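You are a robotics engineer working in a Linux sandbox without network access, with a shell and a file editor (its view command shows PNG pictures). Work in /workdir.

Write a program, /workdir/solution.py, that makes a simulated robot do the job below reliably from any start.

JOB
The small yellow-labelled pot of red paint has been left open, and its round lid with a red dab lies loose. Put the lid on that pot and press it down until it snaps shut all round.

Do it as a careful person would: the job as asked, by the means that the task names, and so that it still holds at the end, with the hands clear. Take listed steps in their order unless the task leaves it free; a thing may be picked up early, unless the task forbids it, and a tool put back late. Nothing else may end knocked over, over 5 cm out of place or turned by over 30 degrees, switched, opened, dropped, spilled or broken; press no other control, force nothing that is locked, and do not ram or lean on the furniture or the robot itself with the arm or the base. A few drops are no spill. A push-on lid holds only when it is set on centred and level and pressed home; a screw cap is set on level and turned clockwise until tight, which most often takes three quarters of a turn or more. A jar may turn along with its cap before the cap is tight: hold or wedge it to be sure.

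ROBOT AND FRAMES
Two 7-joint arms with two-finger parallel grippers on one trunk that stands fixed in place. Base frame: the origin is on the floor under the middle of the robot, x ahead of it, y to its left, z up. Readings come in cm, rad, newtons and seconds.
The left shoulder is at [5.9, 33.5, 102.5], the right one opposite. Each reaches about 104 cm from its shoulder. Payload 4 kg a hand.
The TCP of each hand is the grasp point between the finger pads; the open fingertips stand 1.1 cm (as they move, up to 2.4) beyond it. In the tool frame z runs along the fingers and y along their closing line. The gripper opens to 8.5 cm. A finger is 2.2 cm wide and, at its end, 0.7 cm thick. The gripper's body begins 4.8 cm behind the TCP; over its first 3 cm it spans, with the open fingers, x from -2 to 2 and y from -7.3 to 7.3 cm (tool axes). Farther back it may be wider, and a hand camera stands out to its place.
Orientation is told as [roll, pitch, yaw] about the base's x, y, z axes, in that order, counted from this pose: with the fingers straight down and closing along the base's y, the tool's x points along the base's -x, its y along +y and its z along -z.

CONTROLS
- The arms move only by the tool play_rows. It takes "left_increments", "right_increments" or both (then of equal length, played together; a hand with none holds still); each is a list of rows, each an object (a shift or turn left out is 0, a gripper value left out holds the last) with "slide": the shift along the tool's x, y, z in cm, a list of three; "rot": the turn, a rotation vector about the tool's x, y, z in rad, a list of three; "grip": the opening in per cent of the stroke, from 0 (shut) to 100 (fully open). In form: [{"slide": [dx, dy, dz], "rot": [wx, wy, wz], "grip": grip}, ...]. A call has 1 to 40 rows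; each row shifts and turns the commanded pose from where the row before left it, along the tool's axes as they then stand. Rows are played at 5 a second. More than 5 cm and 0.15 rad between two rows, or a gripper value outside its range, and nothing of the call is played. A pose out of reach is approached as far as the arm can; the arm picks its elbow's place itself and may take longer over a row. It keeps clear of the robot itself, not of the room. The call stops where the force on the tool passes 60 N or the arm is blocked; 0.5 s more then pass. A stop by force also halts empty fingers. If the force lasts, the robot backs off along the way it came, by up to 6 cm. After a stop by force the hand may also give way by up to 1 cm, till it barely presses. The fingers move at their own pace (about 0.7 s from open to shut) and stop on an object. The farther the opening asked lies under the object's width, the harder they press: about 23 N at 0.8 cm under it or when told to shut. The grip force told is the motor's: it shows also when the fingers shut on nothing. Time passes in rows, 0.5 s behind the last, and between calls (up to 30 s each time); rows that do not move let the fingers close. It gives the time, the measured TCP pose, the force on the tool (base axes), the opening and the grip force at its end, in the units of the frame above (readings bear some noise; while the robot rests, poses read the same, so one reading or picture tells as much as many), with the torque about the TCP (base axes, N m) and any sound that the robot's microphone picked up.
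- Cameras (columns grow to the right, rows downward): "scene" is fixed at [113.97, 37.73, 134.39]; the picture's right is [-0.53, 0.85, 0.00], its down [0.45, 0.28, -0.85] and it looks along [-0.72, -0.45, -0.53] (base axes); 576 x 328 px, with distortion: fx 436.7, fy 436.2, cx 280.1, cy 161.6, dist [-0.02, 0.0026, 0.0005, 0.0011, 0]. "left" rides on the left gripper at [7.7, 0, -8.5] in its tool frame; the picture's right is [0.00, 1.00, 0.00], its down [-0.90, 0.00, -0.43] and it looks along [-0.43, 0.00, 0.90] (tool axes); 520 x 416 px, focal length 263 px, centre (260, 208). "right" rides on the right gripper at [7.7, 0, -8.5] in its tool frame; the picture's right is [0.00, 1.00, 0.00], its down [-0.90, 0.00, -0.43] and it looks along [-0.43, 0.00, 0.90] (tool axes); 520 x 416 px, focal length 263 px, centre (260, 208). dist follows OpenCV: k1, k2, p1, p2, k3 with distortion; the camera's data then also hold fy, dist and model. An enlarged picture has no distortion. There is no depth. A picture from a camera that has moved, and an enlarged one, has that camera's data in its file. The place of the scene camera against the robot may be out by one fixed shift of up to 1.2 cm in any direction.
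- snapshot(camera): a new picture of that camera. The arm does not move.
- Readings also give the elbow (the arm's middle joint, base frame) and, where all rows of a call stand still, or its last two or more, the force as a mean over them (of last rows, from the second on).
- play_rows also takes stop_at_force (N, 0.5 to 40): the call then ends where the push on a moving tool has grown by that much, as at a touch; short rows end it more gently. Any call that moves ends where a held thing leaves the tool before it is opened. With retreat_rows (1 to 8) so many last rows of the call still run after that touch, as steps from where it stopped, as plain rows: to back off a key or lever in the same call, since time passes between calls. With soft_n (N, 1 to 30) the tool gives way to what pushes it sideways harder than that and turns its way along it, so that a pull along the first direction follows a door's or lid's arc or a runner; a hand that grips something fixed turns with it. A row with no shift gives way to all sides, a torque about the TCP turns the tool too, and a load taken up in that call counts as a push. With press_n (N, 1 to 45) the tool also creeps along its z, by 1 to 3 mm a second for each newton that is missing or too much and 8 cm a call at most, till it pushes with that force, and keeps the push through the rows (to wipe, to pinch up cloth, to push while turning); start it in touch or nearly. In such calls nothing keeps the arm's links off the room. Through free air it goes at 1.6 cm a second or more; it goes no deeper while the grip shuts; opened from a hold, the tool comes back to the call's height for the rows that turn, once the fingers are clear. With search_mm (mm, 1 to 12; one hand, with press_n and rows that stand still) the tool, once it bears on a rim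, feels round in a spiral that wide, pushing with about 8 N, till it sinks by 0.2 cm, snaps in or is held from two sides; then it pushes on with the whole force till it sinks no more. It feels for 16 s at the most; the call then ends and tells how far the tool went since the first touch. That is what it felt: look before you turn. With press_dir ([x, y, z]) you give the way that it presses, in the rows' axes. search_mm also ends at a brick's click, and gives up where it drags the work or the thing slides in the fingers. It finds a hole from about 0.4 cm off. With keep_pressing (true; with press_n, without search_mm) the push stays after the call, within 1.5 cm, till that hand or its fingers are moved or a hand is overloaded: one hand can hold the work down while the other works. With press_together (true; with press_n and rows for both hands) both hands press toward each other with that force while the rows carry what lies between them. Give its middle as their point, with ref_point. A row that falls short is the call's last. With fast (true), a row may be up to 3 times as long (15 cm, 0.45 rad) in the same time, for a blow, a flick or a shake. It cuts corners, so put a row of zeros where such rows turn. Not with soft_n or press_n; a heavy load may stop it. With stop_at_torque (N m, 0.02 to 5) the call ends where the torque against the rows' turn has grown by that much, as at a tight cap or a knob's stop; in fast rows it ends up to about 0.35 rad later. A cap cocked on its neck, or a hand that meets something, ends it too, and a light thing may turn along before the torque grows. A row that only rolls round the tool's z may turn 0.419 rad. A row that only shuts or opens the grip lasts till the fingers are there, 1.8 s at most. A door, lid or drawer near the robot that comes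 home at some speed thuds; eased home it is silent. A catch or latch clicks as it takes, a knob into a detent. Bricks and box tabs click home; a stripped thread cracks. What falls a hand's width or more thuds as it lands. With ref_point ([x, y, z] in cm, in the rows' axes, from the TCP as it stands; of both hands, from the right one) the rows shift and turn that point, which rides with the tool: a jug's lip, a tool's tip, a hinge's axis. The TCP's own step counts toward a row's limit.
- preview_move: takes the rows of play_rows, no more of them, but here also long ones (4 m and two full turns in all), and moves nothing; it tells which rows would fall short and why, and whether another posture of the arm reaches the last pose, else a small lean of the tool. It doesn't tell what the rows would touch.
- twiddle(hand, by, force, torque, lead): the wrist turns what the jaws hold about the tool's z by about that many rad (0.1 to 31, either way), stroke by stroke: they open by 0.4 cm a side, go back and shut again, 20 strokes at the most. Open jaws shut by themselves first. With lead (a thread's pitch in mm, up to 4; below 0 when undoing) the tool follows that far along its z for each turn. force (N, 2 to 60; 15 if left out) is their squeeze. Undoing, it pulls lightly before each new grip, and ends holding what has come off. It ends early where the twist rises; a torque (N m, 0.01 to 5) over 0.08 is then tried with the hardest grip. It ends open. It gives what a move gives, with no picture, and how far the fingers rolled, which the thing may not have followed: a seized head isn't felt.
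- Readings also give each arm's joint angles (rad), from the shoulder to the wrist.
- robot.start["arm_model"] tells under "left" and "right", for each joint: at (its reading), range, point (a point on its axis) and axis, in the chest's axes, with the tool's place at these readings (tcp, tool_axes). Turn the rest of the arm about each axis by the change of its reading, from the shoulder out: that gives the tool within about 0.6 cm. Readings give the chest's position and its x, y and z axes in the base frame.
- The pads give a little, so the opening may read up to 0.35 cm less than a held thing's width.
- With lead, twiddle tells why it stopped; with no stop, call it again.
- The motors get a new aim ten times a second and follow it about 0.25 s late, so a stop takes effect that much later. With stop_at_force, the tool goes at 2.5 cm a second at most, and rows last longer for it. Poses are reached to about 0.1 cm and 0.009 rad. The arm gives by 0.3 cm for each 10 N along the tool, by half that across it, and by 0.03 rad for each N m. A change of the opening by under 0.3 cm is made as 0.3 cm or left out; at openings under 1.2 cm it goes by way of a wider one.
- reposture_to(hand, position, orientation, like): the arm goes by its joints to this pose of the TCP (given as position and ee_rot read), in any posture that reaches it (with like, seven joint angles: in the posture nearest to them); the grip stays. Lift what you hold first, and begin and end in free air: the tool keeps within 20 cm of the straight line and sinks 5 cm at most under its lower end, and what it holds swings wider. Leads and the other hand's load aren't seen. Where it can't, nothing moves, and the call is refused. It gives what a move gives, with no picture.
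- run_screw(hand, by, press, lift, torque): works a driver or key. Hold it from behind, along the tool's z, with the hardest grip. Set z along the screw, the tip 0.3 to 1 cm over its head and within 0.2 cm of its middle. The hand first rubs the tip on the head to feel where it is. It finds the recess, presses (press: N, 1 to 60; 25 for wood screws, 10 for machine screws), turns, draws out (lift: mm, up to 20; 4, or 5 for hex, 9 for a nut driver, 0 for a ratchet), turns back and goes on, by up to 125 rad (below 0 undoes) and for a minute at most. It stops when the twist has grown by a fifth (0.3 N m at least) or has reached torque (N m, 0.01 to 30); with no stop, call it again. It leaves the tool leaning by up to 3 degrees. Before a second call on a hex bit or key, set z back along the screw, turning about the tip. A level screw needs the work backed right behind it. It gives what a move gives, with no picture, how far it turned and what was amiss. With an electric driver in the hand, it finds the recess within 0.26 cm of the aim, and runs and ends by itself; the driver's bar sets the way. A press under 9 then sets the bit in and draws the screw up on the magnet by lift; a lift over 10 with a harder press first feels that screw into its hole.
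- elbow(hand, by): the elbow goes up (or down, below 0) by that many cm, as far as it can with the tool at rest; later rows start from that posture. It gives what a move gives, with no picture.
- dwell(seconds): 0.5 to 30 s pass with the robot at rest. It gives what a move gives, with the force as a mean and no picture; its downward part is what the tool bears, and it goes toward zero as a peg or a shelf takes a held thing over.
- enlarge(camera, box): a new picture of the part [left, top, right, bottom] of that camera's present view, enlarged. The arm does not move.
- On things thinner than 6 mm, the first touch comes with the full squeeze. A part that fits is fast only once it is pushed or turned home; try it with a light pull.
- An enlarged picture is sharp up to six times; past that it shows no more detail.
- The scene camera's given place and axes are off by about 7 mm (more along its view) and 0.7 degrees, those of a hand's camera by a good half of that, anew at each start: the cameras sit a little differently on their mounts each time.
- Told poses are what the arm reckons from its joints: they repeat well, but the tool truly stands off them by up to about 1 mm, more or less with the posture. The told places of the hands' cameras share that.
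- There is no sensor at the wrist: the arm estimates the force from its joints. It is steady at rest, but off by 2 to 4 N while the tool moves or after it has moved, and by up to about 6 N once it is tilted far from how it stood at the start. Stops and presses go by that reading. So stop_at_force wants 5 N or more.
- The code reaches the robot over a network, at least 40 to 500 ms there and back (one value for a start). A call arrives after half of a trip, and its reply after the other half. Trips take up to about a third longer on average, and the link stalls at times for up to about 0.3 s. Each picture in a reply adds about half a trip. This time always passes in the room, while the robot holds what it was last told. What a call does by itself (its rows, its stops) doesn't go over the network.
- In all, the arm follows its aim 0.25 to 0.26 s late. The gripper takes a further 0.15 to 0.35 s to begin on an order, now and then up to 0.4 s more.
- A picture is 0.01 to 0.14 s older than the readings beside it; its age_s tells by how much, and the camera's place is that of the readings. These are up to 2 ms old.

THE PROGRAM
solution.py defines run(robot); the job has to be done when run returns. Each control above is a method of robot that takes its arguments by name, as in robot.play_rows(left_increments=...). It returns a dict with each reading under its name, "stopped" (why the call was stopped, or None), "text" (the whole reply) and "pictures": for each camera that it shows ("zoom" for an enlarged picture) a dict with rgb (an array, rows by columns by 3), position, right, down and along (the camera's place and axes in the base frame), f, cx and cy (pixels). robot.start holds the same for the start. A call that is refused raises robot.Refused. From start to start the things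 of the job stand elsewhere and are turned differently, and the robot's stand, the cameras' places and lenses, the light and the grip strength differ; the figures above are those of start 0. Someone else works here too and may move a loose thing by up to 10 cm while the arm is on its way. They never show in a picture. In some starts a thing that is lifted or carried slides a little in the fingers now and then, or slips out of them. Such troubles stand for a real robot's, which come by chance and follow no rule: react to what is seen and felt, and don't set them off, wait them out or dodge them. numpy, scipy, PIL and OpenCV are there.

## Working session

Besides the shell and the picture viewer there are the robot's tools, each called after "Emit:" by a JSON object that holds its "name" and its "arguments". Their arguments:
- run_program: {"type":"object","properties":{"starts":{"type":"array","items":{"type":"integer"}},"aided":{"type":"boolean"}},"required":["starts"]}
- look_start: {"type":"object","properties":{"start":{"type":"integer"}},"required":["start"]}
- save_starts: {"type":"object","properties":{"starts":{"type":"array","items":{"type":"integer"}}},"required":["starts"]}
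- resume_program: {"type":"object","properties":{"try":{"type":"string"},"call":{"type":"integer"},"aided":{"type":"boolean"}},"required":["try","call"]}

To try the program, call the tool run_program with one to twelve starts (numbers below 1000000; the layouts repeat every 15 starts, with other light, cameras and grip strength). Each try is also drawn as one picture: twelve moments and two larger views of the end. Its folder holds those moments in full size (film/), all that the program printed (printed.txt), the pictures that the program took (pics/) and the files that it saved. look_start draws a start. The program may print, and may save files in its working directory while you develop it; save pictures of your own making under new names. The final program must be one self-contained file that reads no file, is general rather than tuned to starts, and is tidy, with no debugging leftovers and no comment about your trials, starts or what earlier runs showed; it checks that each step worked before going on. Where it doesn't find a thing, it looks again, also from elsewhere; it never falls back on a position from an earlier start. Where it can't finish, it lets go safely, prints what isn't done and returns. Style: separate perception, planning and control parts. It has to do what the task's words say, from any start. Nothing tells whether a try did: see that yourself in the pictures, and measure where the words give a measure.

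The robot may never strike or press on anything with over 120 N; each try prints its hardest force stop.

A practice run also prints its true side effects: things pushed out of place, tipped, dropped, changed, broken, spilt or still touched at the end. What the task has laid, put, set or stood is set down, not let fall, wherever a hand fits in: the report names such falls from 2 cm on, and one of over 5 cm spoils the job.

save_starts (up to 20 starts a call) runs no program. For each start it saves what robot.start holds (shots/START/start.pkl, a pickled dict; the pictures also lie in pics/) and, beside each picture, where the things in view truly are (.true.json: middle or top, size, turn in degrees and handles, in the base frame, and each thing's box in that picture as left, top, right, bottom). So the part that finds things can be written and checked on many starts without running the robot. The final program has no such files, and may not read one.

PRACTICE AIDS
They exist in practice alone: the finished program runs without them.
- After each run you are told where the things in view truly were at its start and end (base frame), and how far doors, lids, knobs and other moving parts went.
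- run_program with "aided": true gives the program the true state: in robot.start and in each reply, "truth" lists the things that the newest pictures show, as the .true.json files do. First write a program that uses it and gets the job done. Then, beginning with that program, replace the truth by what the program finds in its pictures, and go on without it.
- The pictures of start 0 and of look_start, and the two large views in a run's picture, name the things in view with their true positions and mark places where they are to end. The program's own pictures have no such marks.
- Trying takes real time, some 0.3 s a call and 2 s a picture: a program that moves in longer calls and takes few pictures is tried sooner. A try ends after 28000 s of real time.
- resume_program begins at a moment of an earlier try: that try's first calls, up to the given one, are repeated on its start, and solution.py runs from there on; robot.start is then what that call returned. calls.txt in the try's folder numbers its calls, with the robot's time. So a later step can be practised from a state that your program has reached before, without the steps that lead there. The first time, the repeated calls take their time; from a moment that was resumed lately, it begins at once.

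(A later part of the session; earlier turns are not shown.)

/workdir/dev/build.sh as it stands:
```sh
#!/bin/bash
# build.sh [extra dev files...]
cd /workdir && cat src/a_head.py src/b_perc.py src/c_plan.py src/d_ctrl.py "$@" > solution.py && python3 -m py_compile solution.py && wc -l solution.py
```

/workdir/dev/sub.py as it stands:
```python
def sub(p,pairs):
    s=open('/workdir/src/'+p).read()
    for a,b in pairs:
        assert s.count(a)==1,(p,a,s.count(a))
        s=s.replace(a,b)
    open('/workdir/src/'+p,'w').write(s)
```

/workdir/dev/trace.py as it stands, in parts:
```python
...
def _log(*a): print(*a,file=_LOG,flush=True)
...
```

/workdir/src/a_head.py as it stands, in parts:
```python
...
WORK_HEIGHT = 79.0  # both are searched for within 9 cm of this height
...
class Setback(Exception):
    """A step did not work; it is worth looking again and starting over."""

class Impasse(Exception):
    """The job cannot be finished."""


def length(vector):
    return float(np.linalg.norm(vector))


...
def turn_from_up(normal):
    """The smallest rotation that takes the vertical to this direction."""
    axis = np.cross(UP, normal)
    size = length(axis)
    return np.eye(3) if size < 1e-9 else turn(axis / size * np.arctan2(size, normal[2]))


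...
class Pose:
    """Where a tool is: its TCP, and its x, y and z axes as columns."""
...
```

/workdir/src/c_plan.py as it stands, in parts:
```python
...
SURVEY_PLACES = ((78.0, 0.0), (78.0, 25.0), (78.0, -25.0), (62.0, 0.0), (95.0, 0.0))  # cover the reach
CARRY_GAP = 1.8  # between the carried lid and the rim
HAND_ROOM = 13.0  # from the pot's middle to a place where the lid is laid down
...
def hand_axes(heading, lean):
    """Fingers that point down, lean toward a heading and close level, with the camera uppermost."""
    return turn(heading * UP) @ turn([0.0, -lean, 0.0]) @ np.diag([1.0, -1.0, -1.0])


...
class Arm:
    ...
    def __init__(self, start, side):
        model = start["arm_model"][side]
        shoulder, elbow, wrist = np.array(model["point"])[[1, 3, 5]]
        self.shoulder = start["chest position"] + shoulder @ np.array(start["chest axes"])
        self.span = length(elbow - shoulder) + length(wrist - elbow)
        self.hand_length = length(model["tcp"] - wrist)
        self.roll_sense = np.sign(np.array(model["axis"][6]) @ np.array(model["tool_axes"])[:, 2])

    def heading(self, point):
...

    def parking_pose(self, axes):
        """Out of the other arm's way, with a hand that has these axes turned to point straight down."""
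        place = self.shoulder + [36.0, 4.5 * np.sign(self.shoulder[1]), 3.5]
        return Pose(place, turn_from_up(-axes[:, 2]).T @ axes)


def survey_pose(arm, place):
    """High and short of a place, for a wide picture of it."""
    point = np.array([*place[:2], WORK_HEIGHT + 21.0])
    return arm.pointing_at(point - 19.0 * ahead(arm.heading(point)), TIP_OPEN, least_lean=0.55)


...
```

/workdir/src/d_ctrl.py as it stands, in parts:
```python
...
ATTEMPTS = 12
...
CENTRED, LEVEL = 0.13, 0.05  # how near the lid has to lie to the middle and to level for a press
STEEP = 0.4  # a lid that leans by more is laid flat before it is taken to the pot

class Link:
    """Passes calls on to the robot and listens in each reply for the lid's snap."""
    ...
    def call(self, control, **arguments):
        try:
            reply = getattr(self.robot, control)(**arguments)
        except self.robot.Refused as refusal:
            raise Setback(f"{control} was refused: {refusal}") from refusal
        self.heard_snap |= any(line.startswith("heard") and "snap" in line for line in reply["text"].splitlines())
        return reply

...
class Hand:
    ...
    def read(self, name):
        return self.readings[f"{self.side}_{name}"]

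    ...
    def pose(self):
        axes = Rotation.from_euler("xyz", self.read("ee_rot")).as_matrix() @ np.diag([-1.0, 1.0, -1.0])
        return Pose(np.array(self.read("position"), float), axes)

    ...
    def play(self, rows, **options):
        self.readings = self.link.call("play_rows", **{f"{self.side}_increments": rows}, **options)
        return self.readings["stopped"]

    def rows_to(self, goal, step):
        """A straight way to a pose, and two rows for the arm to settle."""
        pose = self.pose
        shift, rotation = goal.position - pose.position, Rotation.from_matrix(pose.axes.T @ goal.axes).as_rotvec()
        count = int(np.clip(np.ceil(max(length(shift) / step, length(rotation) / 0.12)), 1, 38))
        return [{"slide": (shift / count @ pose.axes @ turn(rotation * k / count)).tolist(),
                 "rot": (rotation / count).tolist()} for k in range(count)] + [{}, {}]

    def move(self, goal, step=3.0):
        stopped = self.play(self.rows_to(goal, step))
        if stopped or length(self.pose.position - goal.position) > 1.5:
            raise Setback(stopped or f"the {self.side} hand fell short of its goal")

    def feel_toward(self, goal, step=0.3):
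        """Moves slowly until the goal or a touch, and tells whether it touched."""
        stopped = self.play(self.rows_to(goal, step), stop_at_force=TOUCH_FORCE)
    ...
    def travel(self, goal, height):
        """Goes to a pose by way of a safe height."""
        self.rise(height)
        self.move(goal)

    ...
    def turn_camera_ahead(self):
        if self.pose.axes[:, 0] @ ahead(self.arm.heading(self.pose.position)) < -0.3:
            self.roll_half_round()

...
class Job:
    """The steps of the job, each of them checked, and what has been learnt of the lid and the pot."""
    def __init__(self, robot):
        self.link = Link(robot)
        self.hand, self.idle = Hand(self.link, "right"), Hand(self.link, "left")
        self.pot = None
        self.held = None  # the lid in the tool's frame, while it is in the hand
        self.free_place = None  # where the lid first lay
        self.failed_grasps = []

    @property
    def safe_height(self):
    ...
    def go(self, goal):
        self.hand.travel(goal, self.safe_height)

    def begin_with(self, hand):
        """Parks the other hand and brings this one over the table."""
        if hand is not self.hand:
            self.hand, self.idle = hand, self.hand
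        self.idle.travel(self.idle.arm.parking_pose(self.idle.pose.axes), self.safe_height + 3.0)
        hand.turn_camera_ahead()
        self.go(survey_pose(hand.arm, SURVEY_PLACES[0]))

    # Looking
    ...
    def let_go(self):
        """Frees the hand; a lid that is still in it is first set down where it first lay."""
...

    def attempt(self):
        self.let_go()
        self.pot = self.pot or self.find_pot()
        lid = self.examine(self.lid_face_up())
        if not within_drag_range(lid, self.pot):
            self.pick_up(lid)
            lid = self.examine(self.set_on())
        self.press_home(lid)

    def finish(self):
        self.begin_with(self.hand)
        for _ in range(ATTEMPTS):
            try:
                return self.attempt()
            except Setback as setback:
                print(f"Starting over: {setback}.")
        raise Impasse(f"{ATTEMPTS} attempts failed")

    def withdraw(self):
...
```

```bash
cd /workdir; rm -rf /tmp/src_v2; cp -r src /tmp/src_v2; dev/build.sh; cp solution.py dev/solution_v2.py; python3 - <<'EOF'
exec(open('/workdir/dev/sub.py').read())
sub('a_head.py',[('''class Impasse(Exception):''','''class Shortfall(Setback):
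    """An arm did not get to a pose from the posture that it was in."""


class Impasse(Exception):''')])
sub('c_plan.py',[('''        self.hand_length = length(model["tcp"] - wrist)
''','''        self.hand_length = length(model["tcp"] - wrist)
        self.easy_posture = np.mean(model["range"], axis=1)
'''),
('''    def parking_pose(self, axes):
        """Out of the other arm's way, with a hand that has these axes turned to point straight down."""
        place = self.shoulder + [36.0, 4.5 * np.sign(self.shoulder[1]), 3.5]
        return Pose(place, turn_from_up(-axes[:, 2]).T @ axes)
''','''    def parking_pose(self):
        """Out of the other arm's way."""
        return Pose(self.shoulder + [36.0, 4.5 * np.sign(self.shoulder[1]), 3.5], hand_axes(0.0, 0.0))
''')])
sub('d_ctrl.py',[
('''STEEP = 0.4 ''','''TOOL_AT_REST = np.diag([-1.0, 1.0, -1.0])  # the tool's axes where roll, pitch and yaw read zero
STEEP = 0.4 '''),
('''.as_matrix() @ np.diag([-1.0, 1.0, -1.0])''','''.as_matrix() @ TOOL_AT_REST'''),
('''        if stopped or length(self.pose.position - goal.position) > 1.5:
            raise Setback(stopped or f"the {self.side} hand fell short of its goal")
''','''        if stopped:
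            raise Setback(stopped)
        if length(self.pose.position - goal.position) > 1.5:
            raise Shortfall(f"the {self.side} hand fell short of its goal")

    def unwind_to(self, goal):
        """Goes through free air to a pose, into the posture that is farthest from the joints' ends."""
        orientation = Rotation.from_matrix(goal.axes @ TOOL_AT_REST).as_euler("xyz")
        self.readings = self.link.call("reposture_to", hand=self.side, position=goal.position.tolist(),
                                       orientation=orientation.tolist(), like=self.arm.easy_posture.tolist())
'''),
('''        self.idle.travel(self.idle.arm.parking_pose(self.idle.pose.axes), self.safe_height + 3.0)
        hand.turn_camera_ahead()
        self.go(survey_pose(hand.arm, SURVEY_PLACES[0]))
''','''        self.idle.unwind_to(self.idle.arm.parking_pose())
        hand.unwind_to(survey_pose(hand.arm, SURVEY_PLACES[0]))
'''),
])
EOF
cat > dev/joints.py <<'EOF'


_call2=Link.call
def _w(self,control,**kw):
    try: r=_call2(self,control,**kw)
    except Setback as e:
        _log('REFUSED',e); raise
    if control in('play_rows','reposture_to','elbow'):
        s=kw.get('hand') or ('left' if 'left_increments' in kw else 'right')
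        _log('        q',s[0],np.array(r[s+'_joint angles']),'elbow',np.array(r[s+'_elbow']),'t %.1f'%r['clock'],' '.join(l for l in r['text'].split('\n') if 'short' in l or 'reach' in l or 'limit' in l or control=='reposture_to' and not l.startswith(('left','right','chest','clock'))))
    return r
Link.call=_w
EOF
dev/build.sh dev/trace.py dev/joints.py
```

```text
1063 solution.py
1123 solution.py
```

Emit:
{"name": "run_program", "arguments": {"starts": [107707,200003,1], "aided": true}}

```text
start 107707: the program ran to its end; ended at 65 s after 43 calls; force stops 0; side effects: none; picture: runs/035_start107707/film.png
truly, at the start (base frame, cm): red paint pot middle [83.2, -12.7, 80.0], turned -69.0 degrees; red paint pot lid middle [72.0, 2.0, 76.4], turned -90.0 degrees
truly, at the end (base frame, cm): red paint pot middle [83.2, -12.7, 80.0], turned -69.0 degrees; red paint pot lid middle [83.2, -12.7, 83.0], turned -102.0 degrees; folded apron middle [74.1, -38.6, 79.0], turned -90.0 degrees; plywood board middle [73.4, -37.9, 76.5], turned -93.0 degrees; gift tag middle [73.8, -41.5, 80.8], turned -82.0 degrees; flowered beaker middle [94.7, -28.3, 81.1], turned -65.0 degrees; white paint brush middle [97.6, -27.7, 85.9], turned -78.0 degrees
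truly, parts that move: left screen wing turns from -100 (shut) to 100 (open) degrees: -34.7 at the start, -34.7 to -34.7 on the way, -34.7 at the end
Done: the lid was heard to snap, and sits centred and level on the pot.

start 200003: the program ran to its end; ended at 74 s after 43 calls; force stops 0; side effects: none; picture: runs/035_start200003/film.png
truly, at the start (base frame, cm): red paint pot middle [85.6, -15.0, 80.0], turned -165.0 degrees
truly, at the end (base frame, cm): red paint pot middle [85.6, -15.0, 80.0], turned -165.0 degrees; red paint pot lid middle [85.6, -15.0, 83.0], turned -103.0 degrees; folded apron middle [84.1, -38.6, 79.0], turned -90.0 degrees; plywood board middle [83.4, -37.9, 76.5], turned -93.0 degrees
Done: the lid was heard to snap, and sits centred and level on the pot.

start 1: the program ran to its end; ended at 67 s after 43 calls; force stops 0; side effects: none; picture: runs/035_start1/film.png
truly, at the start (base frame, cm): red paint pot middle [84.9, -17.4, 80.0], turned -103.0 degrees; gift tag middle [78.8, -41.5, 80.8], turned -82.0 degrees; folded apron middle [79.0, -38.6, 79.0], turned -90.0 degrees; plywood board middle [78.3, -37.9, 76.5], turned -93.0 degrees
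truly, at the end (base frame, cm): red paint pot middle [84.9, -17.4, 80.0], turned -103.0 degrees; red paint pot lid middle [84.9, -17.4, 83.0], turned -105.0 degrees; folded apron middle [79.0, -38.6, 79.0], turned -90.0 degrees; plywood board middle [78.3, -37.9, 76.5], turned -93.0 degrees; gift tag middle [78.8, -41.5, 80.8], turned -82.0 degrees
Done: the lid was heard to snap, and sits centred and level on the pot.
```

```bash
cd /workdir; grep -v '^      [a-z]' runs/035_start107707/trace.txt | grep -A1 -E '^[0-9]+ .*(unwind|p\[)' | grep -v '^--' | cut -c1-150 | paste - - | sed 's/ \+/ /g; s/_mv<//; s/rot\[[^]]*\]//; s/| pot[^\t]*//' | cut -c1-230; grep ' q ' runs/035_start1/trace.txt | head -8
```

```text
1 unwind_to<begin_with 	 q l [-0.14 0.14 0.01 1.67 0.00 1.34 0.14] elbow [ 11.59 34.32 144.20] t 7.5 
2 unwind_to<begin_with 	 q r [ 0.43 0.39 0.01 1.62 -0.01 0.58 0.01] elbow [ 20.81 -26.81 141.39] t 14.9 
3 grip<let_go r p[61.05, -7.8, 101.47]  F[0.9, -0.9, -1.0] gap 8.51/0 	 q r [ 0.43 0.39 0.01 1.62 -0.01 0.58 0.01] elbow [ 20.81 -26.81 141.39] t 16.1 
8 move<go<examine r p[71.08, 1.43, 86.82]  F[0.7, -0.4, 0.0] gap 8.51/0 	 q r [ 0.48 0.92 0.00 1.04 -0.00 0.81 0.00] elbow [ 35.99 -17.80 127.80] t 20.6 
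13 move<go<approach<pick_up r p[72.17, 2.04, 86.56]  F[0.5, -1.0, 0.3] gap 8.51/0 	 q r [ 0.48 0.96 0.00 0.97 -0.00 0.84 0.00] elbow [ 36.72 -17.40 126.59] t 23.1 
14 feel_toward<approach<pick_up r p[72.09, 2.05, 79.94]  F[1.2, -0.6, 0.8] gap 8.51/0 	 q r [ 0.48 1.04 0.00 1.03 -0.00 0.70 0.00] elbow [ 38.31 -16.59 123.90] t 26.9 
17 feel_toward<pinch<pick_up r p[72.16, 2.07, 78.02]  F[0.6, -0.4, 0.4] gap 8.51/0 	 q r [ 0.48 1.06 -0.01 1.04 -0.01 0.68 0.01] elbow [ 38.91 -16.60 122.91] t 29.7 
18 grip<pinch<pick_up r p[72.18, 2.05, 78.07]  F[0.7, -0.7, 1.5] gap 6.91/17 	 q r [ 0.48 1.06 -0.01 1.04 -0.01 0.68 0.01] elbow [ 38.90 -16.49 122.90] t 31.5 
19 move<rise<go<carry r p[72.18, 1.98, 86.48]  F[1.6, 0.4, 0.2] gap 6.91/17 	 q r [ 0.48 0.96 -0.01 0.97 -0.01 0.84 0.01] elbow [ 36.90 -17.70 126.58] t 33.5 
20 move<go<carry<measure_rim r p[76.26, -14.63, 86.63]  F[1.0, 1.1, -0.4] gap 6.91/17 	 q r [ 0.26 0.91 0.02 1.08 -0.04 0.80 0.03] elbow [ 38.22 -24.99 128.38] t 35.6 
23 move<go<carry<hover r p[83.51, -12.77, 86.75]  F[0.6, -1.2, -0.2] gap 6.91/17 	 q r [ 0.27 1.14 0.04 0.57 -0.04 1.08 0.01] elbow [ 43.01 -23.49 120.20] t 37.6 
26 feel_toward<set_on r p[83.4, -12.71, 85.39]  F[2.2, -1.1, 0.3] gap 6.91/18 	 q r [ 0.27 1.13 0.04 0.63 -0.04 1.02 0.01] elbow [ 42.89 -23.38 120.31] t 40.1 
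27 feel_toward<set_on r p[83.41, -12.65, 84.95]  F[1.9, -0.6, 0.4] gap 6.91/18 	 q r [ 0.27 1.14 0.05 0.62 -0.03 1.02 0.00] elbow [ 43.01 -23.21 119.91] t 41.9 
28 grip<set_on r p[83.43, -12.66, 84.97]  F[1.4, -0.4, -0.2] gap 8.51/0 	 q r [ 0.28 1.14 0.05 0.63 -0.03 1.01 0.00] elbow [ 42.91 -23.09 120.10] t 43.5 
29 move<rise<go<examine r p[83.49, -12.71, 86.64]  F[0.5, -1.1, 0.2] gap 8.51/0 	 q r [ 0.28 1.13 0.05 0.60 -0.03 1.05 0.00] elbow [ 42.69 -23.22 120.50] t 44.6 
30 move<go<examine r p[81.94, -13.06, 90.21]  F[0.5, 0.0, -1.0] gap 8.51/0 	 q r [ 0.26 1.05 0.03 0.65 -0.04 1.08 0.02] elbow [ 41.38 -24.01 123.39] t 46.0 
33 grip<push<press_home r p[81.94, -13.05, 90.19]  F[0.4, 0.1, -1.1] gap 0.00/16 	 q r [ 0.26 1.05 0.03 0.65 -0.04 1.08 0.02] elbow [ 41.38 -24.01 123.39] t 48.8 
34 move<push<press_home r p[83.81, -12.65, 87.57]  F[1.1, -0.1, 0.7] gap 0.00/16 	 q r [ 0.26 1.14 0.04 0.54 -0.04 1.10 0.01] elbow [ 43.10 -23.60 119.98] t 50.4 
35 feel_toward<push<press_home r p[83.37, -12.78, 86.08]  F[0.4, -0.8, 1.1] gap 0.00/13 STOP hand): the force on the tool change	 q r [ 0.26 1.13 0.04 0.62 -0.04 1.03 0.01] elbow [ 42.81 -23.59 120.62] t 53.5 
36 press<push<press_home r p[83.33, -12.79, 86.03]  F[-1.1, -1.7, 18.7] gap 0.00/12 	 q r [ 0.27 1.10 0.04 0.68 -0.04 0.97 0.01] elbow [ 42.41 -23.70 121.41] t 55.3 
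37 ease_off<push<press_home r p[84.0, -12.59, 88.17]  F[0.4, -0.6, -0.8] gap 0.00/16 	 q r [ 0.27 1.15 0.04 0.51 -0.04 1.12 0.01] elbow [ 43.10 -23.48 119.90] t 57.2 
38 grip<push<press_home r p[84.01, -12.59, 88.26]  F[0.5, -0.8, -0.6] gap 8.51/0 	 q r [ 0.27 1.14 0.04 0.51 -0.04 1.12 0.01] elbow [ 43.10 -23.48 119.90] t 59.4 
39 move<go<examine<press_home r p[81.97, -13.16, 89.84]  F[1.1, -0.6, 0.5] gap 8.51/0 	 q r [ 0.26 1.05 0.03 0.67 -0.04 1.07 0.01] elbow [ 41.38 -24.00 123.40] t 60.6 
42 grip<let_go<withdraw r p[81.97, -13.15, 89.88]  F[0.9, -0.6, 0.7] gap 8.51/0 	 q r [ 0.26 1.05 0.03 0.67 -0.04 1.07 0.01] elbow [ 41.38 -24.00 123.40] t 62.4 
43 move<go<withdraw r p[60.99, -7.83, 101.56]  F[2.9, -1.2, 0.3] gap 8.51/0 	 q r [ 0.40 0.39 -0.03 1.63 0.01 0.58 -0.01] elbow [ 20.90 -27.33 141.40] t 65.2 
        q l [-0.14  0.14  0.00  1.67 -0.00  1.34  0.15] elbow [ 11.70  34.41 144.21] t 7.5 
        q r [ 0.38  0.39 -0.06  1.62  0.03  0.58 -0.02] elbow [ 21.11 -27.60 141.40] t 15.9 
        q r [ 0.38  0.39 -0.06  1.62  0.03  0.58 -0.02] elbow [ 21.11 -27.50 141.40] t 17.1 
        q r [ 0.44  1.04 -0.04  0.78  0.04  0.97 -0.00] elbow [ 38.99 -18.00 123.79] t 22.0 
        q r [ 0.45  1.08 -0.04  0.70  0.04  0.98 -0.00] elbow [ 39.72 -17.49 122.38] t 24.5 
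        q r [ 0.45  1.15 -0.04  0.78  0.04  0.83 -0.01] elbow [ 40.79 -16.89 119.82] t 28.5 
        q r [ 0.45  1.17 -0.03  0.79  0.04  0.80 -0.01] elbow [ 41.21 -16.70 118.81] t 31.4 
        q r [ 0.45  1.18 -0.03  0.78  0.04  0.81 -0.01] elbow [ 41.21 -16.59 118.70] t 32.9 
```

View /workdir/runs/035_start107707/film.png

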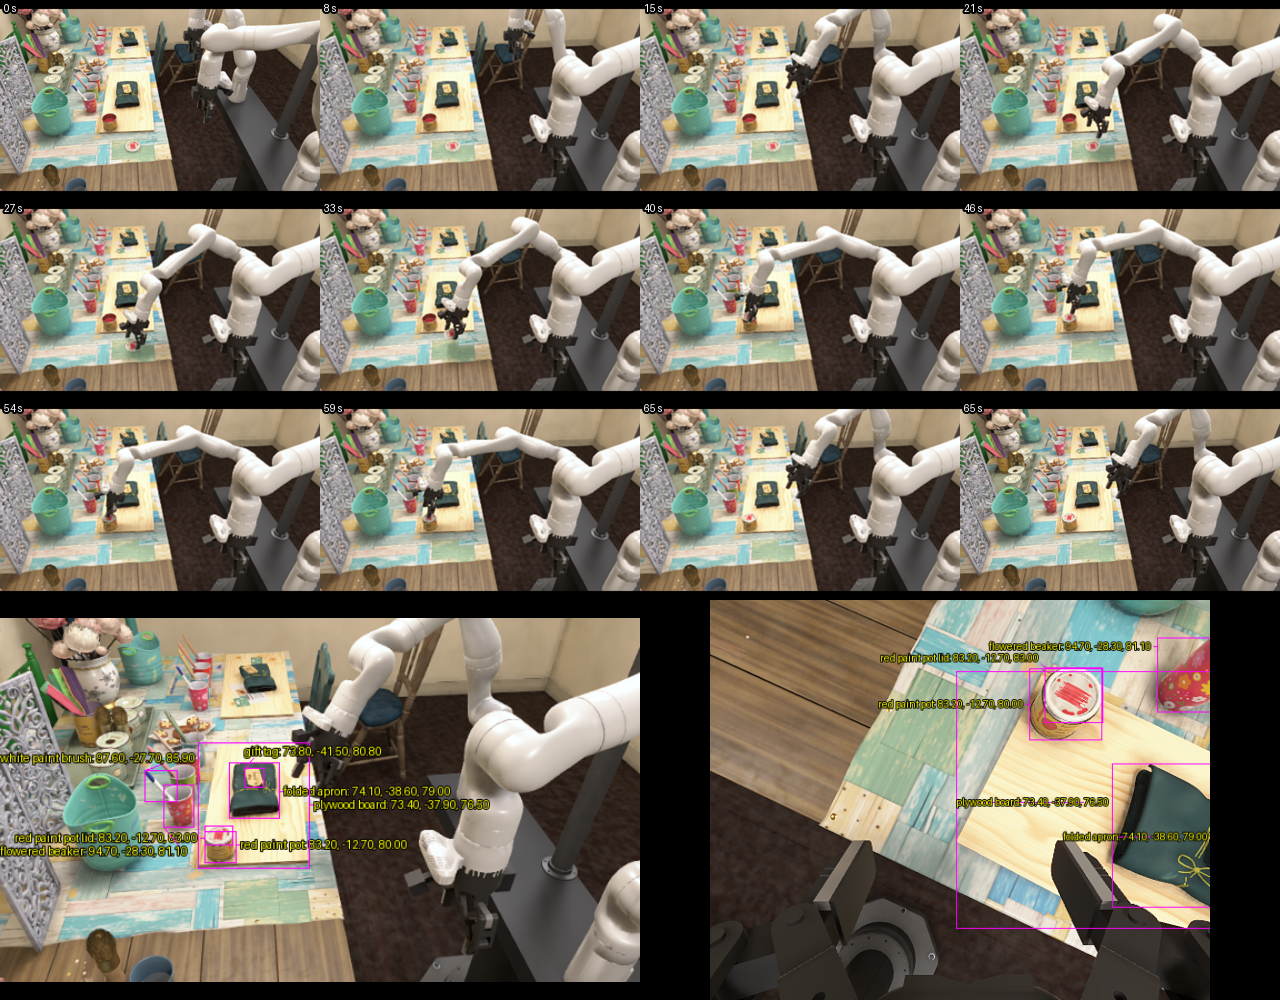

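```bash
cd /workdir; for f in drop drop2 edge reloc moved; do echo "== $f"; cat dev/$f.py; done; ls runs | tail -60 | tr '\n' ' '
```

```text
== drop


_hover=Job.hover; _done=[]
def _drop(self):
    if _done: return _hover(self)
    _done.append(1); off=np.random.default_rng(int(self.link.start['pictures']['scene']['rgb'].sum())).uniform(3.2,6.8)
    self.carry(over_pot(self.hand.arm,self.held,self.pot).shifted(-off*ahead(self.hand.arm.heading(self.pot.centre))))
    self.hand.grip(OPEN_GAP); self.hand.view(); _log('--- dropped',off,_T['lid'],_T['pot']['centre']); print('drop %.1f'%off,_T['lid']['centre'],_T['lid']['tilt'])
    raise Setback('dropped')
Job.hover=_drop
== drop2


# release the lid somewhere along the carry, as a slip would
_mr=Job.measure_rim; _done=[]
def _drop(self):
    if _done: return _mr(self)
    _done.append(1); g=np.random.default_rng(int(self.link.start['pictures']['scene']['rgb'].sum()))
    a=at_height(self.hand.pose,self.safe_height); b=short_of_pot(self.hand.arm,self.held,self.pot)
    t=g.uniform(0.15,0.85)
    self.carry(Pose(a.position+t*(b.position-a.position),b.axes))
    self.hand.grip(OPEN_GAP); self.hand.view(); _log('--- dropped',t,_T['lid'],_T['pot']['centre']); print('drop %.2f'%t,_T['lid']['centre'],_T['lid']['tilt'])
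    raise Setback('dropped')
Job.measure_rim=_drop
== edge


# release the lid low, right beside the board's edge
_ALL={}
_c2=Link.call
def _w(self,control,**kw):
    r=_c2(self,control,**kw)
    for t in r.get('truth',[]) or []: _ALL[t['name']]=t
    return r
Link.call=_w
_mr=Job.measure_rim; _done=[]
def _drop(self):
    if _done: return _mr(self)
    _done.append(1); g=np.random.default_rng(int(self.link.start['pictures']['scene']['rgb'].sum()))
    b=np.array(_ALL['plywood board']['centre']); R=turn(np.radians(-93)*UP)
    lid=self.hand.pose.to_base(self.held); q=(lid.centre-b)@R
    q[0]=-30-g.uniform(2.0,4.3); q[1]-=g.uniform(0,4); p=b+R@q; p[2]=lid.centre[2]+2.5
    self.hand.rise(self.safe_height)
    goal=self.hand.pose.shifted(flat(p-lid.centre)); self.hand.move(goal); self.hand.feel_toward(goal.shifted(-6*UP),0.5)
    self.hand.grip(OPEN_GAP); self.hand.view(); _log('--- dropped',_T['lid'],_T['pot']['centre']); print('gap %.1f'%(-q[0]-30),_T['lid']['centre'],_T['lid']['tilt'])
    raise Setback('dropped')
Job.measure_rim=_drop
== reloc


# really move the lid or the pot by 6-10 cm first, then do the job with stale beliefs
_ALL={}
_c2=Link.call
def _c3(self,control,**kw):
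    r=_c2(self,control,**kw)
    for t in r.get('truth',[]) or []: _ALL[t['name']+(str(round(t['centre'][1])) if 'beaker' in t['name'] else '')]=t
    return r
Link.call=_c3
_run=run
def run(robot):
    g=np.random.default_rng(int(robot.start['pictures']['scene']['rgb'].sum()))
    job=Job(robot); job.begin_with(job.hand); job.pot=job.find_pot(); lid=job.examine(job.find_lid()); hand=job.hand
    b=np.array(_ALL['plywood board']['centre']); ap=np.array(_ALL['folded apron']['centre'])
    which=g.choice(['lid','pot']); me,other=(lid,job.pot) if which=='lid' else (job.pot,lid)
    for _ in range(2000):
        s=g.uniform(7,10)*ahead(g.uniform(-1.6,1.6) if g.random()<0.7 else g.uniform(0,6.3)); p=me.centre+s
        q=np.abs((p-b)@turn(np.radians(-93)*UP))[:2]-[30,14.25]
        if not(q.max()>4 or q.max()<-3.5): continue
        if length(flat(p-other.centre))<9 or p[1]<ap[1]+11.7+6: continue
        if any(length(flat(p-t['centre']))<11 for k,t in _ALL.items() if 'beaker' in k): continue
        break
    if which=='lid':
        job.pick_up(lid); job.free_place=lid.foot+s
        h=job.safe_height+2
        job.held.centre[1]=0; 
        lean=max(levelling_lean(job.held),0)
        ab=hand.arm.pointing_at(flat(job.free_place)+(h-4)*UP,TIP_ON_LID,lean)
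        job.let_go()
    else:
        a=hand.arm.pointing_at(job.pot.centre-2.6*UP,TIP_ON_LID); a2=hand.arm.pointing_at(job.pot.centre+s+1.0*UP,TIP_ON_LID)
        lean=np.arccos(min(-a.axes[2,2],-a2.axes[2,2]))
        ax=hand_axes(hand.arm.heading(job.pot.centre),lean); a=Pose(job.pot.centre-1.6*UP,ax)
        job.go(a.shifted(6*UP)); hand.feel_toward(a); hand.grip(6.3); hand.move(a.shifted(1.5*UP),1.0); hand.move(a.shifted(1.5*UP+s),1.5)
        hand.feel_toward(a.shifted(s-1.6*UP),0.15); hand.grip(OPEN_GAP); hand.move(hand.pose.shifted(6*UP),1.5)
    job.go(survey_pose(hand.arm,SURVEY_PLACES[0])); hand.view()
    print('MOVED',which,_T[which]['centre'],_T[which]['tilt']); _log('--- moved',which,s)
    job.free_place=None
    try: job.finish(); print('Done')
    except (Setback,Impasse) as e: print('NOT DONE',e)
    job.withdraw()
== moved


# emulate a thing being moved by corrupting what the program believes
_st={}
def _plan(self):
    if not _st:
        g=np.random.default_rng(int(self.link.start['pictures']['scene']['rgb'].sum()))
        a=g.uniform(0,2*np.pi); _st['shift']=g.uniform(2,10)*ahead(a)
        _st['stage']=g.choice(['lid_found','lid_examined','lid_pinch','pot_found','pot_examined','pot_measured'])
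        print('EMULATE',_st['stage'],_st['shift'].round(1))
    return _st
def _hit(self,stage):
    s=_plan(self)
    if s['stage']==stage and not s.get('done'):
        s['done']=1; _log('--- moved',stage,s['shift']); return s['shift']
    return np.zeros(3)
def _sh(d,v): return Disc(d.centre+v,d.normal,d.support)
_fl,_fp,_ex,_mr,_pi=Job.find_lid,Job.find_pot,Job.examine,Job.measure_rim,Job.pinch
Job.find_lid=lambda self:_sh(_fl(self),_hit(self,'lid_found'))
Job.find_pot=lambda self:_sh(_fp(self),_hit(self,'pot_found'))
def _examine(self,lid):
    r=_ex(self,lid); self.pot=_sh(self.pot,_hit(self,'pot_examined')); return _sh(r,_hit(self,'lid_examined'))
Job.examine=_examine
def _measure_rim(self):
    _mr(self); self.pot=_sh(self.pot,_hit(self,'pot_measured'))
Job.measure_rim=_measure_rim
def _pinch(self,grasp,lid):
    v=_hit(self,'lid_pinch')
    if v.any(): self.hand.move(at_height(self.hand.pose,self.safe_height)); self.hand.move(self.hand.pose.shifted(v)); self.hand.feel_toward(grasp.shifted(v+2*UP),step=0.5)
    _pi(self,grasp.shifted(v),_sh(lid,v))
Job.pinch=_pinch
022_start166 022_start167 022_start168 022_start169 022_start170 022_start171 022_start172 022_start173 022_start174 022_start175 023_start175 024_start135 024_start136 024_start137 024_start138 025_start176 025_start177 025_start178 025_start179 025_start180 025_start181 025_start182 025_start183 026_start184 026_start185 026_start186 026_start187 026_start188 026_start189 026_start190 026_start191 026_start192 026_start193 027_start186 028_start187 029_start187 030_start186 030_start187 030_start194 030_start195 030_start196 030_start197 030_start198 030_start199 031_start107707 031_start118808 031_start129909 031_start141010 031_start152111 031_start30000 031_start41101 031_start52202 031_start63303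 031_start74404 031_start85505 031_start96606 032_start107707 035_start1 035_start107707 035_start200003 
```

```bash
cd /workdir; python3 - <<'EOF'
exec(open('/workdir/dev/sub.py').read())
sub('c_plan.py',[('''CARRY_GAP = 1.8 ''','''FREE_HEIGHT = WORK_HEIGHT + 19.0  # above it a hand may swing about
CARRY_GAP = 1.8 ''')])
sub('d_ctrl.py',[
('''    def move(self, goal, step=3.0):
        stopped = self.play(self.rows_to(goal, step))
        if stopped:
            raise Setback(stopped)
        if length(self.pose.position - goal.position) > 1.5:
            raise Shortfall(f"the {self.side} hand fell short of its goal")
''','''    def check_arrival(self, goal):
        if self.readings["stopped"]:
            raise Setback(self.readings["stopped"])
        if length(self.pose.position - goal.position) > 1.5:
            raise Shortfall(f"the {self.side} hand fell short of its goal")

    def move(self, goal, step=3.0):
        self.play(self.rows_to(goal, step))
        self.check_arrival(goal)
'''),
('''        """Goes through free air to a pose, into the posture that is farthest from the joints' ends."""
        orientation = Rotation.from_matrix(goal.axes @ TOOL_AT_REST).as_euler("xyz")
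        self.readings = self.link.call("reposture_to", hand=self.side, position=goal.position.tolist(),
                                       orientation=orientation.tolist(), like=self.arm.easy_posture.tolist())
''','''        """Goes through free air to a pose, if it can in the posture farthest from the joints' ends."""
        orientation = Rotation.from_matrix(goal.axes @ TOOL_AT_REST).as_euler("xyz")
        try:
            self.readings = self.link.call("reposture_to", hand=self.side, position=goal.position.tolist(),
                                           orientation=orientation.tolist(), like=self.arm.easy_posture.tolist())
        except Setback:
            self.turn_camera_ahead()
            self.play(self.rows_to(goal, 3.0))
        self.check_arrival(goal)
'''),
('''        self.failed_grasps = []
''','''        self.failed_grasps = []
        self.unwound = False  # whether the arms are in postures that have served so far
'''),
('''        """Parks the other hand and brings this one over the table."""
        if hand is not self.hand:
''','''        """Parks the other hand and brings this one over the table, each in an easy posture."""
        if self.hand.pose.position[2] < FREE_HEIGHT:
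            self.go(survey_pose(self.hand.arm, SURVEY_PLACES[0]))
        self.unwound = False
        if hand is not self.hand:
'''),
('''        hand.unwind_to(survey_pose(hand.arm, SURVEY_PLACES[0]))
''','''        hand.unwind_to(survey_pose(hand.arm, SURVEY_PLACES[0]))
        self.unwound = True
'''),
('''    def attempt(self):
        self.let_go()
''','''    def attempt(self):
        if not self.unwound:
            self.begin_with(self.hand)
        self.let_go()
'''),
('''        self.begin_with(self.hand)
        for _ in range(ATTEMPTS):
''','''        for _ in range(ATTEMPTS):
'''),
('''                print(f"Starting over: {setback}.")
''','''                print(f"Starting over: {setback}.")
                self.unwound &= not isinstance(setback, Shortfall)
'''),
])
EOF
dev/build.sh dev/trace.py dev/joints.py dev/drop.py; grep -l "turn_over" runs/0{26,27,28,29,30}_*/trace.txt; grep -l "lay_flat" runs/0{26,27,28,29,30}_*/trace.txt
```

```text
1149 solution.py
runs/026_start184/trace.txt
runs/026_start185/trace.txt
runs/026_start186/trace.txt
runs/026_start188/trace.txt
runs/027_start186/trace.txt
runs/030_start187/trace.txt
runs/030_start194/trace.txt
runs/030_start195/trace.txt
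runs/030_start196/trace.txt
runs/030_start197/trace.txt
runs/030_start198/trace.txt
runs/026_start187/trace.txt
runs/026_start189/trace.txt
runs/026_start190/trace.txt
runs/026_start192/trace.txt
runs/028_start187/trace.txt
runs/029_start187/trace.txt
runs/030_start186/trace.txt
runs/030_start199/trace.txt
```

Emit:
{"name": "run_program", "arguments": {"starts": [186,187,194,195,196,197,198,199], "aided": true}}

```text
start 186: the program ran to its end; ended at 169 s after 94 calls; force stops 0; side effects: none; picture: runs/036_start186/film.png
truly, at the start (base frame, cm): red paint pot middle [74.6, -10.7, 80.0], turned -76.0 degrees
truly, at the end (base frame, cm): red paint pot middle [74.6, -10.7, 80.0], turned -76.0 degrees; red paint pot lid middle [74.6, -10.7, 82.9], turned 174.0 degrees; folded apron middle [84.0, -28.6, 79.0], turned -90.0 degrees; gift tag middle [83.8, -31.5, 80.8], turned -82.0 degrees; plywood board middle [83.3, -27.9, 76.5], turned -93.0 degrees
Starting over: stopped in row 6 (right hand): the held thing left the tool; the commanded pose is now the measured one.
drop 4.5 [65.6, -11.3, 76.4] 180
Starting over: dropped.
Done: the lid was heard to snap, and sits centred and level on the pot.

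start 187: the program ran to its end; ended at 136 s after 80 calls; force stops 0; side effects: none; picture: runs/036_start187/film.png
truly, at the start (base frame, cm): red paint pot middle [83.2, -12.7, 80.0], turned -69.0 degrees; red paint pot lid middle [72.0, 2.0, 76.4], turned -90.0 degrees
truly, at the end (base frame, cm): red paint pot middle [83.2, -12.7, 80.0], turned -69.0 degrees; red paint pot lid middle [83.2, -12.7, 82.9], turned 78.0 degrees; folded apron middle [74.0, -38.6, 79.0], turned -90.0 degrees; plywood board middle [73.3, -37.9, 76.5], turned -93.0 degrees; gift tag middle [73.8, -41.5, 80.8], turned -82.0 degrees; flowered beaker middle [94.7, -28.3, 81.1], turned -65.0 degrees; white paint brush middle [97.6, -27.7, 85.9], turned -78.0 degrees
truly, parts that move: left screen wing turns from -100 (shut) to 100 (open) degrees: -34.7 at the start, -34.7 to -34.7 on the way, -34.7 at the end
drop 4.0 [74.2, -15.7, 77.5] 180
Starting over: dropped.
Done: the lid was heard to snap, and sits centred and level on the pot.

start 194: the program ran to its end; ended at 130 s after 80 calls; force stops 0; side effects: none; picture: runs/036_start194/film.png
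truly, at the start (base frame, cm): red paint pot middle [72.3, -12.9, 80.0], turned -125.0 degrees; red paint pot lid middle [72.0, 7.0, 76.4], turned -90.0 degrees
truly, at the end (base frame, cm): red paint pot middle [72.3, -12.9, 80.0], turned -125.0 degrees; red paint pot lid middle [72.3, -12.9, 82.9], turned 80.0 degrees; folded apron middle [74.0, -33.6, 79.0], turned -90.0 degrees; plywood board middle [73.3, -32.9, 76.5], turned -93.0 degrees; gift tag middle [73.8, -36.5, 80.8], turned -82.0 degrees; flowered beaker middle [94.7, -23.3, 81.1], turned -65.0 degrees; white paint brush middle [97.6, -22.7, 85.9], turned -78.0 degrees
drop 5.0 [61.8, -15.9, 77.5] 180
Starting over: dropped.
Done: the lid was heard to snap, and sits centred and level on the pot.

start 195: the program ran to its end; ended at 158 s after 92 calls; force stops 0; side effects: none; picture: runs/036_start195/film.png
truly, at the start (base frame, cm): red paint pot middle [76.5, -7.2, 80.0], turned -111.0 degrees; gift tag middle [73.8, -36.5, 80.8], turned -82.0 degrees; folded apron middle [74.0, -33.6, 79.0], turned -90.0 degrees; plywood board middle [73.3, -32.9, 76.5], turned -93.0 degrees
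truly, at the end (base frame, cm): red paint pot middle [76.5, -7.2, 80.0], turned -111.0 degrees; red paint pot lid middle [76.5, -7.2, 82.9], turned -85.0 degrees; folded apron middle [74.0, -33.6, 79.0], turned -90.0 degrees; plywood board middle [73.3, -32.9, 76.5], turned -93.0 degrees; gift tag middle [73.8, -36.5, 80.8], turned -82.0 degrees; flowered beaker middle [94.7, -23.3, 81.1], turned -65.0 degrees; white paint brush middle [97.6, -22.7, 85.9], turned -78.0 degrees
truly, parts that move: left screen wing turns from -100 (shut) to 100 (open) degrees: -34.7 at the start, -34.7 to -34.7 on the way, -34.7 at the end
Starting over: stopped in row 5 (right hand): the held thing left the tool; the commanded pose is now the measured one.
drop 4.8 [67.2, -11.0, 77.5] 180
Starting over: dropped.
Starting over: stopped in row 6 (right hand): the held thing left the tool; the commanded pose is now the measured one.
Done: the lid was heard to snap, and sits centred and level on the pot.

start 196: the program ran to its end; ended at 151 s after 82 calls; force stops 0; side effects: none; picture: runs/036_start196/film.png
truly, at the start (base frame, cm): red paint pot middle [84.9, -17.4, 80.0], turned -103.0 degrees; gift tag middle [78.8, -41.5, 80.8], turned -82.0 degrees; folded apron middle [79.0, -38.6, 79.0], turned -90.0 degrees; plywood board middle [78.3, -37.9, 76.5], turned -93.0 degrees; red paint pot lid middle [77.0, 2.0, 76.4], turned -90.0 degrees
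truly, at the end (base frame, cm): red paint pot middle [84.9, -17.4, 80.0], turned -103.0 degrees; red paint pot lid middle [84.8, -17.4, 83.0], turned -105.0 degrees; folded apron middle [79.0, -38.6, 79.0], turned -90.0 degrees; plywood board middle [78.3, -37.9, 76.5], turned -93.0 degrees; gift tag middle [78.8, -41.5, 80.8], turned -82.0 degrees
drop 5.1 [79.9, -18.3, 80.2] 64
Starting over: dropped.
Done: the lid was heard to snap, and sits centred and level on the pot.

start 197: the program ran to its end; ended at 141 s after 80 calls; force stops 0; side effects: none; picture: runs/036_start197/film.png
truly, at the start (base frame, cm): red paint pot middle [74.7, -15.2, 80.0], turned 19.0 degrees; gift tag middle [73.8, -36.5, 80.8], turned -82.0 degrees; folded apron middle [74.0, -33.6, 79.0], turned -90.0 degrees; plywood board middle [73.3, -32.9, 76.5], turned -93.0 degrees; red paint pot lid middle [72.0, 7.0, 76.4], turned -90.0 degrees
truly, at the end (base frame, cm): red paint pot middle [74.7, -15.2, 80.0], turned 19.0 degrees; red paint pot lid middle [74.7, -15.2, 82.9], turned 114.0 degrees; folded apron middle [74.0, -33.6, 79.0], turned -90.0 degrees; plywood board middle [73.3, -32.9, 76.5], turned -93.0 degrees; gift tag middle [73.8, -36.5, 80.8], turned -82.0 degrees; flowered beaker middle [94.7, -23.3, 81.1], turned -65.0 degrees; white paint brush middle [97.6, -22.7, 85.9], turned -78.0 degrees
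drop 4.0 [64.9, -17.0, 77.5] 180
Starting over: dropped.
Done: the lid was heard to snap, and sits centred and level on the pot.

start 198: the program ran to its end; ended at 153 s after 80 calls; force stops 0; side effects: none; picture: runs/036_start198/film.png
truly, at the start (base frame, cm): red paint pot middle [83.9, -8.5, 80.0], turned 109.0 degrees
truly, at the end (base frame, cm): red paint pot middle [83.9, -8.5, 80.0], turned 109.0 degrees; red paint pot lid middle [83.8, -8.5, 83.0], turned 55.0 degrees; folded apron middle [79.1, -33.6, 79.0], turned -90.0 degrees; plywood board middle [78.4, -32.9, 76.5], turned -93.0 degrees; gift tag middle [78.8, -36.5, 80.8], turned -82.0 degrees
drop 4.7 [74.4, -11.5, 77.5] 180
Starting over: dropped.
Done: the lid was heard to snap, and sits centred and level on the pot.

start 199: the program ran to its end; ended at 175 s after 102 calls; force stops 0; side effects: none; picture: runs/036_start199/film.png
truly, at the start (base frame, cm): red paint pot middle [85.9, -10.1, 80.0], turned -112.0 degrees; red paint pot lid middle [77.0, 7.0, 76.4], turned -90.0 degrees; gift tag middle [78.8, -36.5, 80.8], turned -82.0 degrees; folded apron middle [79.0, -33.6, 79.0], turned -90.0 degrees; plywood board middle [78.3, -32.9, 76.5], turned -93.0 degrees
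truly, at the end (base frame, cm): red paint pot middle [85.9, -10.1, 80.0], turned -112.0 degrees; red paint pot lid middle [85.9, -10.1, 82.9], turned -139.0 degrees; folded apron middle [79.0, -33.6, 79.0], turned -90.0 degrees; plywood board middle [78.3, -32.9, 76.5], turned -93.0 degrees; gift tag middle [78.8, -36.5, 80.8], turned -82.0 degrees
drop 4.3 [77.0, -12.2, 77.5] 180
Starting over: dropped.
Starting over: stopped in row 16 (right hand): the held thing left the tool; the commanded pose is now the measured one.
Starting over: stopped in row 7 (right hand): the held thing left the tool; the commanded pose is now the measured one.
Done: the lid was heard to snap, and sits centred and level on the pot.
```

```bash
cd /workdir; for s in 186 187 194 195 196 197 198 199; do echo "$s before: $(grep -c 'left the tool' runs/030_start$s/printed.txt) now: $(grep -c 'left the tool' runs/036_start$s/printed.txt)"; done; grep -h -E "short|REFUSED" runs/036_*/trace.txt | grep -v short_of | cut -c1-260; python3 - <<'EOF'
import glob,re,numpy as np
for f in sorted(glob.glob('/workdir/runs/036_*/trace.txt')):
    q=np.array([[float(x) for x in m.split()] for m in re.findall(r'q r \[([^\]]*)\]',open(f).read())])
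    print(f[14:26],np.abs(q).max(0).round(2),q[:,5].min())
EOF
for s in 186 195 199; do grep -B7 -A0 "STOP.*held thing\|STOP.*left the" runs/036_start$s/trace.txt | grep -E '^[0-9]' | cut -c1-210; echo; done
```

```text
186 before: 0 now: 1
187 before: 0 now: 0
194 before: 0 now: 0
195 before: 1 now: 2
196 before: 0 now: 0
197 before: 2 now: 0
198 before: 0 now: 0
199 before: 2 now: 2
036_start186 [0.74 1.29 0.62 2.17 1.06 1.12 2.6 ] -1.12
036_start187 [1.11 1.21 1.07 1.94 2.22 1.23 1.74] -0.88
036_start194 [0.8  1.13 0.48 2.33 2.09 1.26 1.96] -1.26
036_start195 [0.64 1.29 0.19 2.12 1.07 1.03 1.15] -1.03
036_start196 [0.47 1.22 0.08 2.09 0.1  1.09 0.06] -0.61
036_start197 [0.81 1.12 0.49 2.26 2.1  1.18 1.99] -1.18
036_start198 [0.79 1.19 0.58 1.9  1.61 1.1  2.22] -0.86
036_start199 [0.64 1.26 0.57 1.82 1.55 1.06 2.23] -0.78
15 view<pick_up | pot [74.6, -10.7, 80.0]/0 lid [82.0, 12.0, 76.4]/0
16 enlarged<close_up<pick_up | pot [74.6, -10.7, 80.0]/0 lid [82.0, 12.0, 76.4]/0
17 feel_toward<pinch<pick_up r p[81.89, 11.94, 78.04] rot[0.009, 0.641, -2.601] F[0.1, 1.6, -1.7] gap 8.53/0 | pot [74.6, -10.7, 80.0]/0 lid [82.0, 12.0, 76.4]/0
18 grip<pinch<pick_up r p[81.93, 11.89, 78.04] rot[0.003, 0.634, -2.603] F[0.5, 1.4, -1.1] gap 6.97/24 | pot [74.6, -10.7, 80.0]/0 lid [82.0, 12.0, 76.4]/1
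19 move<rise<go<carry r p[81.87, 11.93, 86.02] rot[0.003, 0.634, -2.603] F[-1.6, 0.6, -1.4] gap 6.03/0 STOP and): the held thing left the tool; t | pot [74.6, -10.7, 80.0]/0 lid [82.2, 12.2, 76.4]/0

15 view<pick_up | pot [76.5, -7.2, 80.0]/0 lid [72.0, 7.0, 76.4]/0
16 enlarged<close_up<pick_up | pot [76.5, -7.2, 80.0]/0 lid [72.0, 7.0, 76.4]/0
17 feel_toward<pinch<pick_up r p[72.13, 7.04, 77.89] rot[-0.009, 0.356, -2.593] F[0.6, 1.1, 0.0] gap 8.50/0 | pot [76.5, -7.2, 80.0]/0 lid [72.0, 7.0, 76.4]/0
18 grip<pinch<pick_up r p[72.15, 7.04, 77.96] rot[-0.007, 0.356, -2.593] F[1.3, 0.8, 2.0] gap 6.96/24 | pot [76.5, -7.2, 80.0]/0 lid [72.0, 7.0, 76.4]/0
19 move<rise<go<carry r p[72.12, 7.03, 84.54] rot[-0.009, 0.356, -2.593] F[-0.2, -0.4, 0.3] gap 5.98/0 STOP and): the held thing left the tool; t | pot [76.5, -7.2, 80.0]/0 lid [72.0, 7.1, 76.4]/0
50 move<rise<turn_over<lid_face_up r p[66.6, -11.25, 89.28] rot[-0.004, 1.073, -2.796] F[0.1, -0.5, 0.4] gap 6.96/28 | pot [76.5, -7.2, 80.0]/0 lid [66.9, -11.1, 88.0]/178
51 move<turn_over<lid_face_up r p[72.41, 6.73, 89.39] rot[0.0, 0.801, -2.597] F[0.6, 0.7, 1.6] gap 6.96/28 | pot [76.5, -7.2, 80.0]/0 lid [72.4, 6.7, 88.1]/162
52 move<roll_half_round<turn_over<lid_face_up r p[72.39, 6.75, 89.46] rot[-0.803, 0.002, 2.114] F[-0.1, 0.1, 0.7] gap 6.96/28 | pot [76.5, -7.2, 80.0]/0 lid [72.4, 7.9, 88.9]/108
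53 move<roll_half_round<turn_over<lid_face_up r p[72.43, 6.76, 89.42] rot[-0.718, -0.398, 1.701] F[0.1, 1.0, 1.8] gap 5.81/0 STOP and): the held thing left the tool; t | pot [76.5, -7.2, 80.0]/0 lid [77.7, 6.7,

35 grip<pinch<pick_up<turn_over r p[76.27, -12.5, 78.84] rot[0.01, 1.08, -2.848] F[-1.5, 0.6, 2.7] gap 6.99/23 | pot [85.9, -10.1, 80.0]/0 lid [77.0, -12.3, 77.5]/180
36 move<rise<turn_over<lid_face_up r p[76.19, -12.5, 89.44] rot[0.01, 1.08, -2.848] F[-0.9, 0.9, 0.6] gap 6.99/23 | pot [85.9, -10.1, 80.0]/0 lid [77.0, -12.3, 88.1]/180
37 move<turn_over<lid_face_up r p[77.03, 7.18, 89.51] rot[0.001, 0.801, -2.625] F[-0.5, -0.2, 0.5] gap 6.99/23 | pot [85.9, -10.1, 80.0]/0 lid [77.4, 7.4, 88.0]/164
38 move<roll_half_round<turn_over<lid_face_up r p[77.08, 7.18, 89.43] rot[-0.803, -0.002, 2.093] F[-0.2, 0.0, 0.2] gap 6.04/0 STOP hand): the held thing left the tool;  | pot [85.9, -10.1, 80.0]/0 lid [80.9, 13
44 view<pick_up<turn_over<lid_face_up | pot [85.9, -10.1, 80.0]/0 lid [81.1, 14.2, 76.4]/180
45 enlarged<close_up<pick_up<turn_over | pot [85.9, -10.1, 80.0]/0 lid [81.1, 14.2, 76.4]/180
46 feel_toward<pinch<pick_up<turn_over r p[80.34, 13.73, 77.69] rot[-0.005, 1.094, -2.585] F[-1.1, 0.0, 3.2] gap 8.51/0 | pot [85.9, -10.1, 80.0]/0 lid [81.1, 14.2, 76.4]/180
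47 grip<pinch<pick_up<turn_over r p[80.36, 13.72, 77.71] rot[-0.003, 1.094, -2.574] F[-0.6, 0.3, 2.9] gap 6.99/23 | pot [85.9, -10.1, 80.0]/0 lid [81.1, 14.2, 76.4]/179
48 move<rise<turn_over<lid_face_up r p[80.37, 13.69, 89.51] rot[-0.005, 1.094, -2.574] F[-2.1, 0.9, 2.0] gap 6.04/0 STOP and): the held thing left the tool; t | pot [85.9, -10.1, 80.0]/0 lid [81.3, 14.3, 76.4]/
```

```bash
cd /workdir; cat > dev/cramp.py <<'EOF'


# refuse the first two repostures; on odd starts force a change of hands once
_c4=Link.call; _ref=[0]
def _w(self,control,**kw):
    if control=='reposture_to' and _ref[0]<2 and self.start['right_joint angles'][1]<0:
        _ref[0]+=1; _log('--- refused'); raise Setback('refused')
    return _c4(self,control,**kw)
Link.call=_w
_cg=Job.choose_grasp; _sw=[]
def _choose(self,plan):
    if not _sw and self.link.start['right_joint angles'][1]>0:
        _sw.append(1); self.begin_with(self.idle); raise Setback('forced change of hands')
    return _cg(self,plan)
Job.choose_grasp=_choose
EOF
dev/build.sh dev/trace.py dev/joints.py dev/cramp.py
```

```text
1154 solution.py
```

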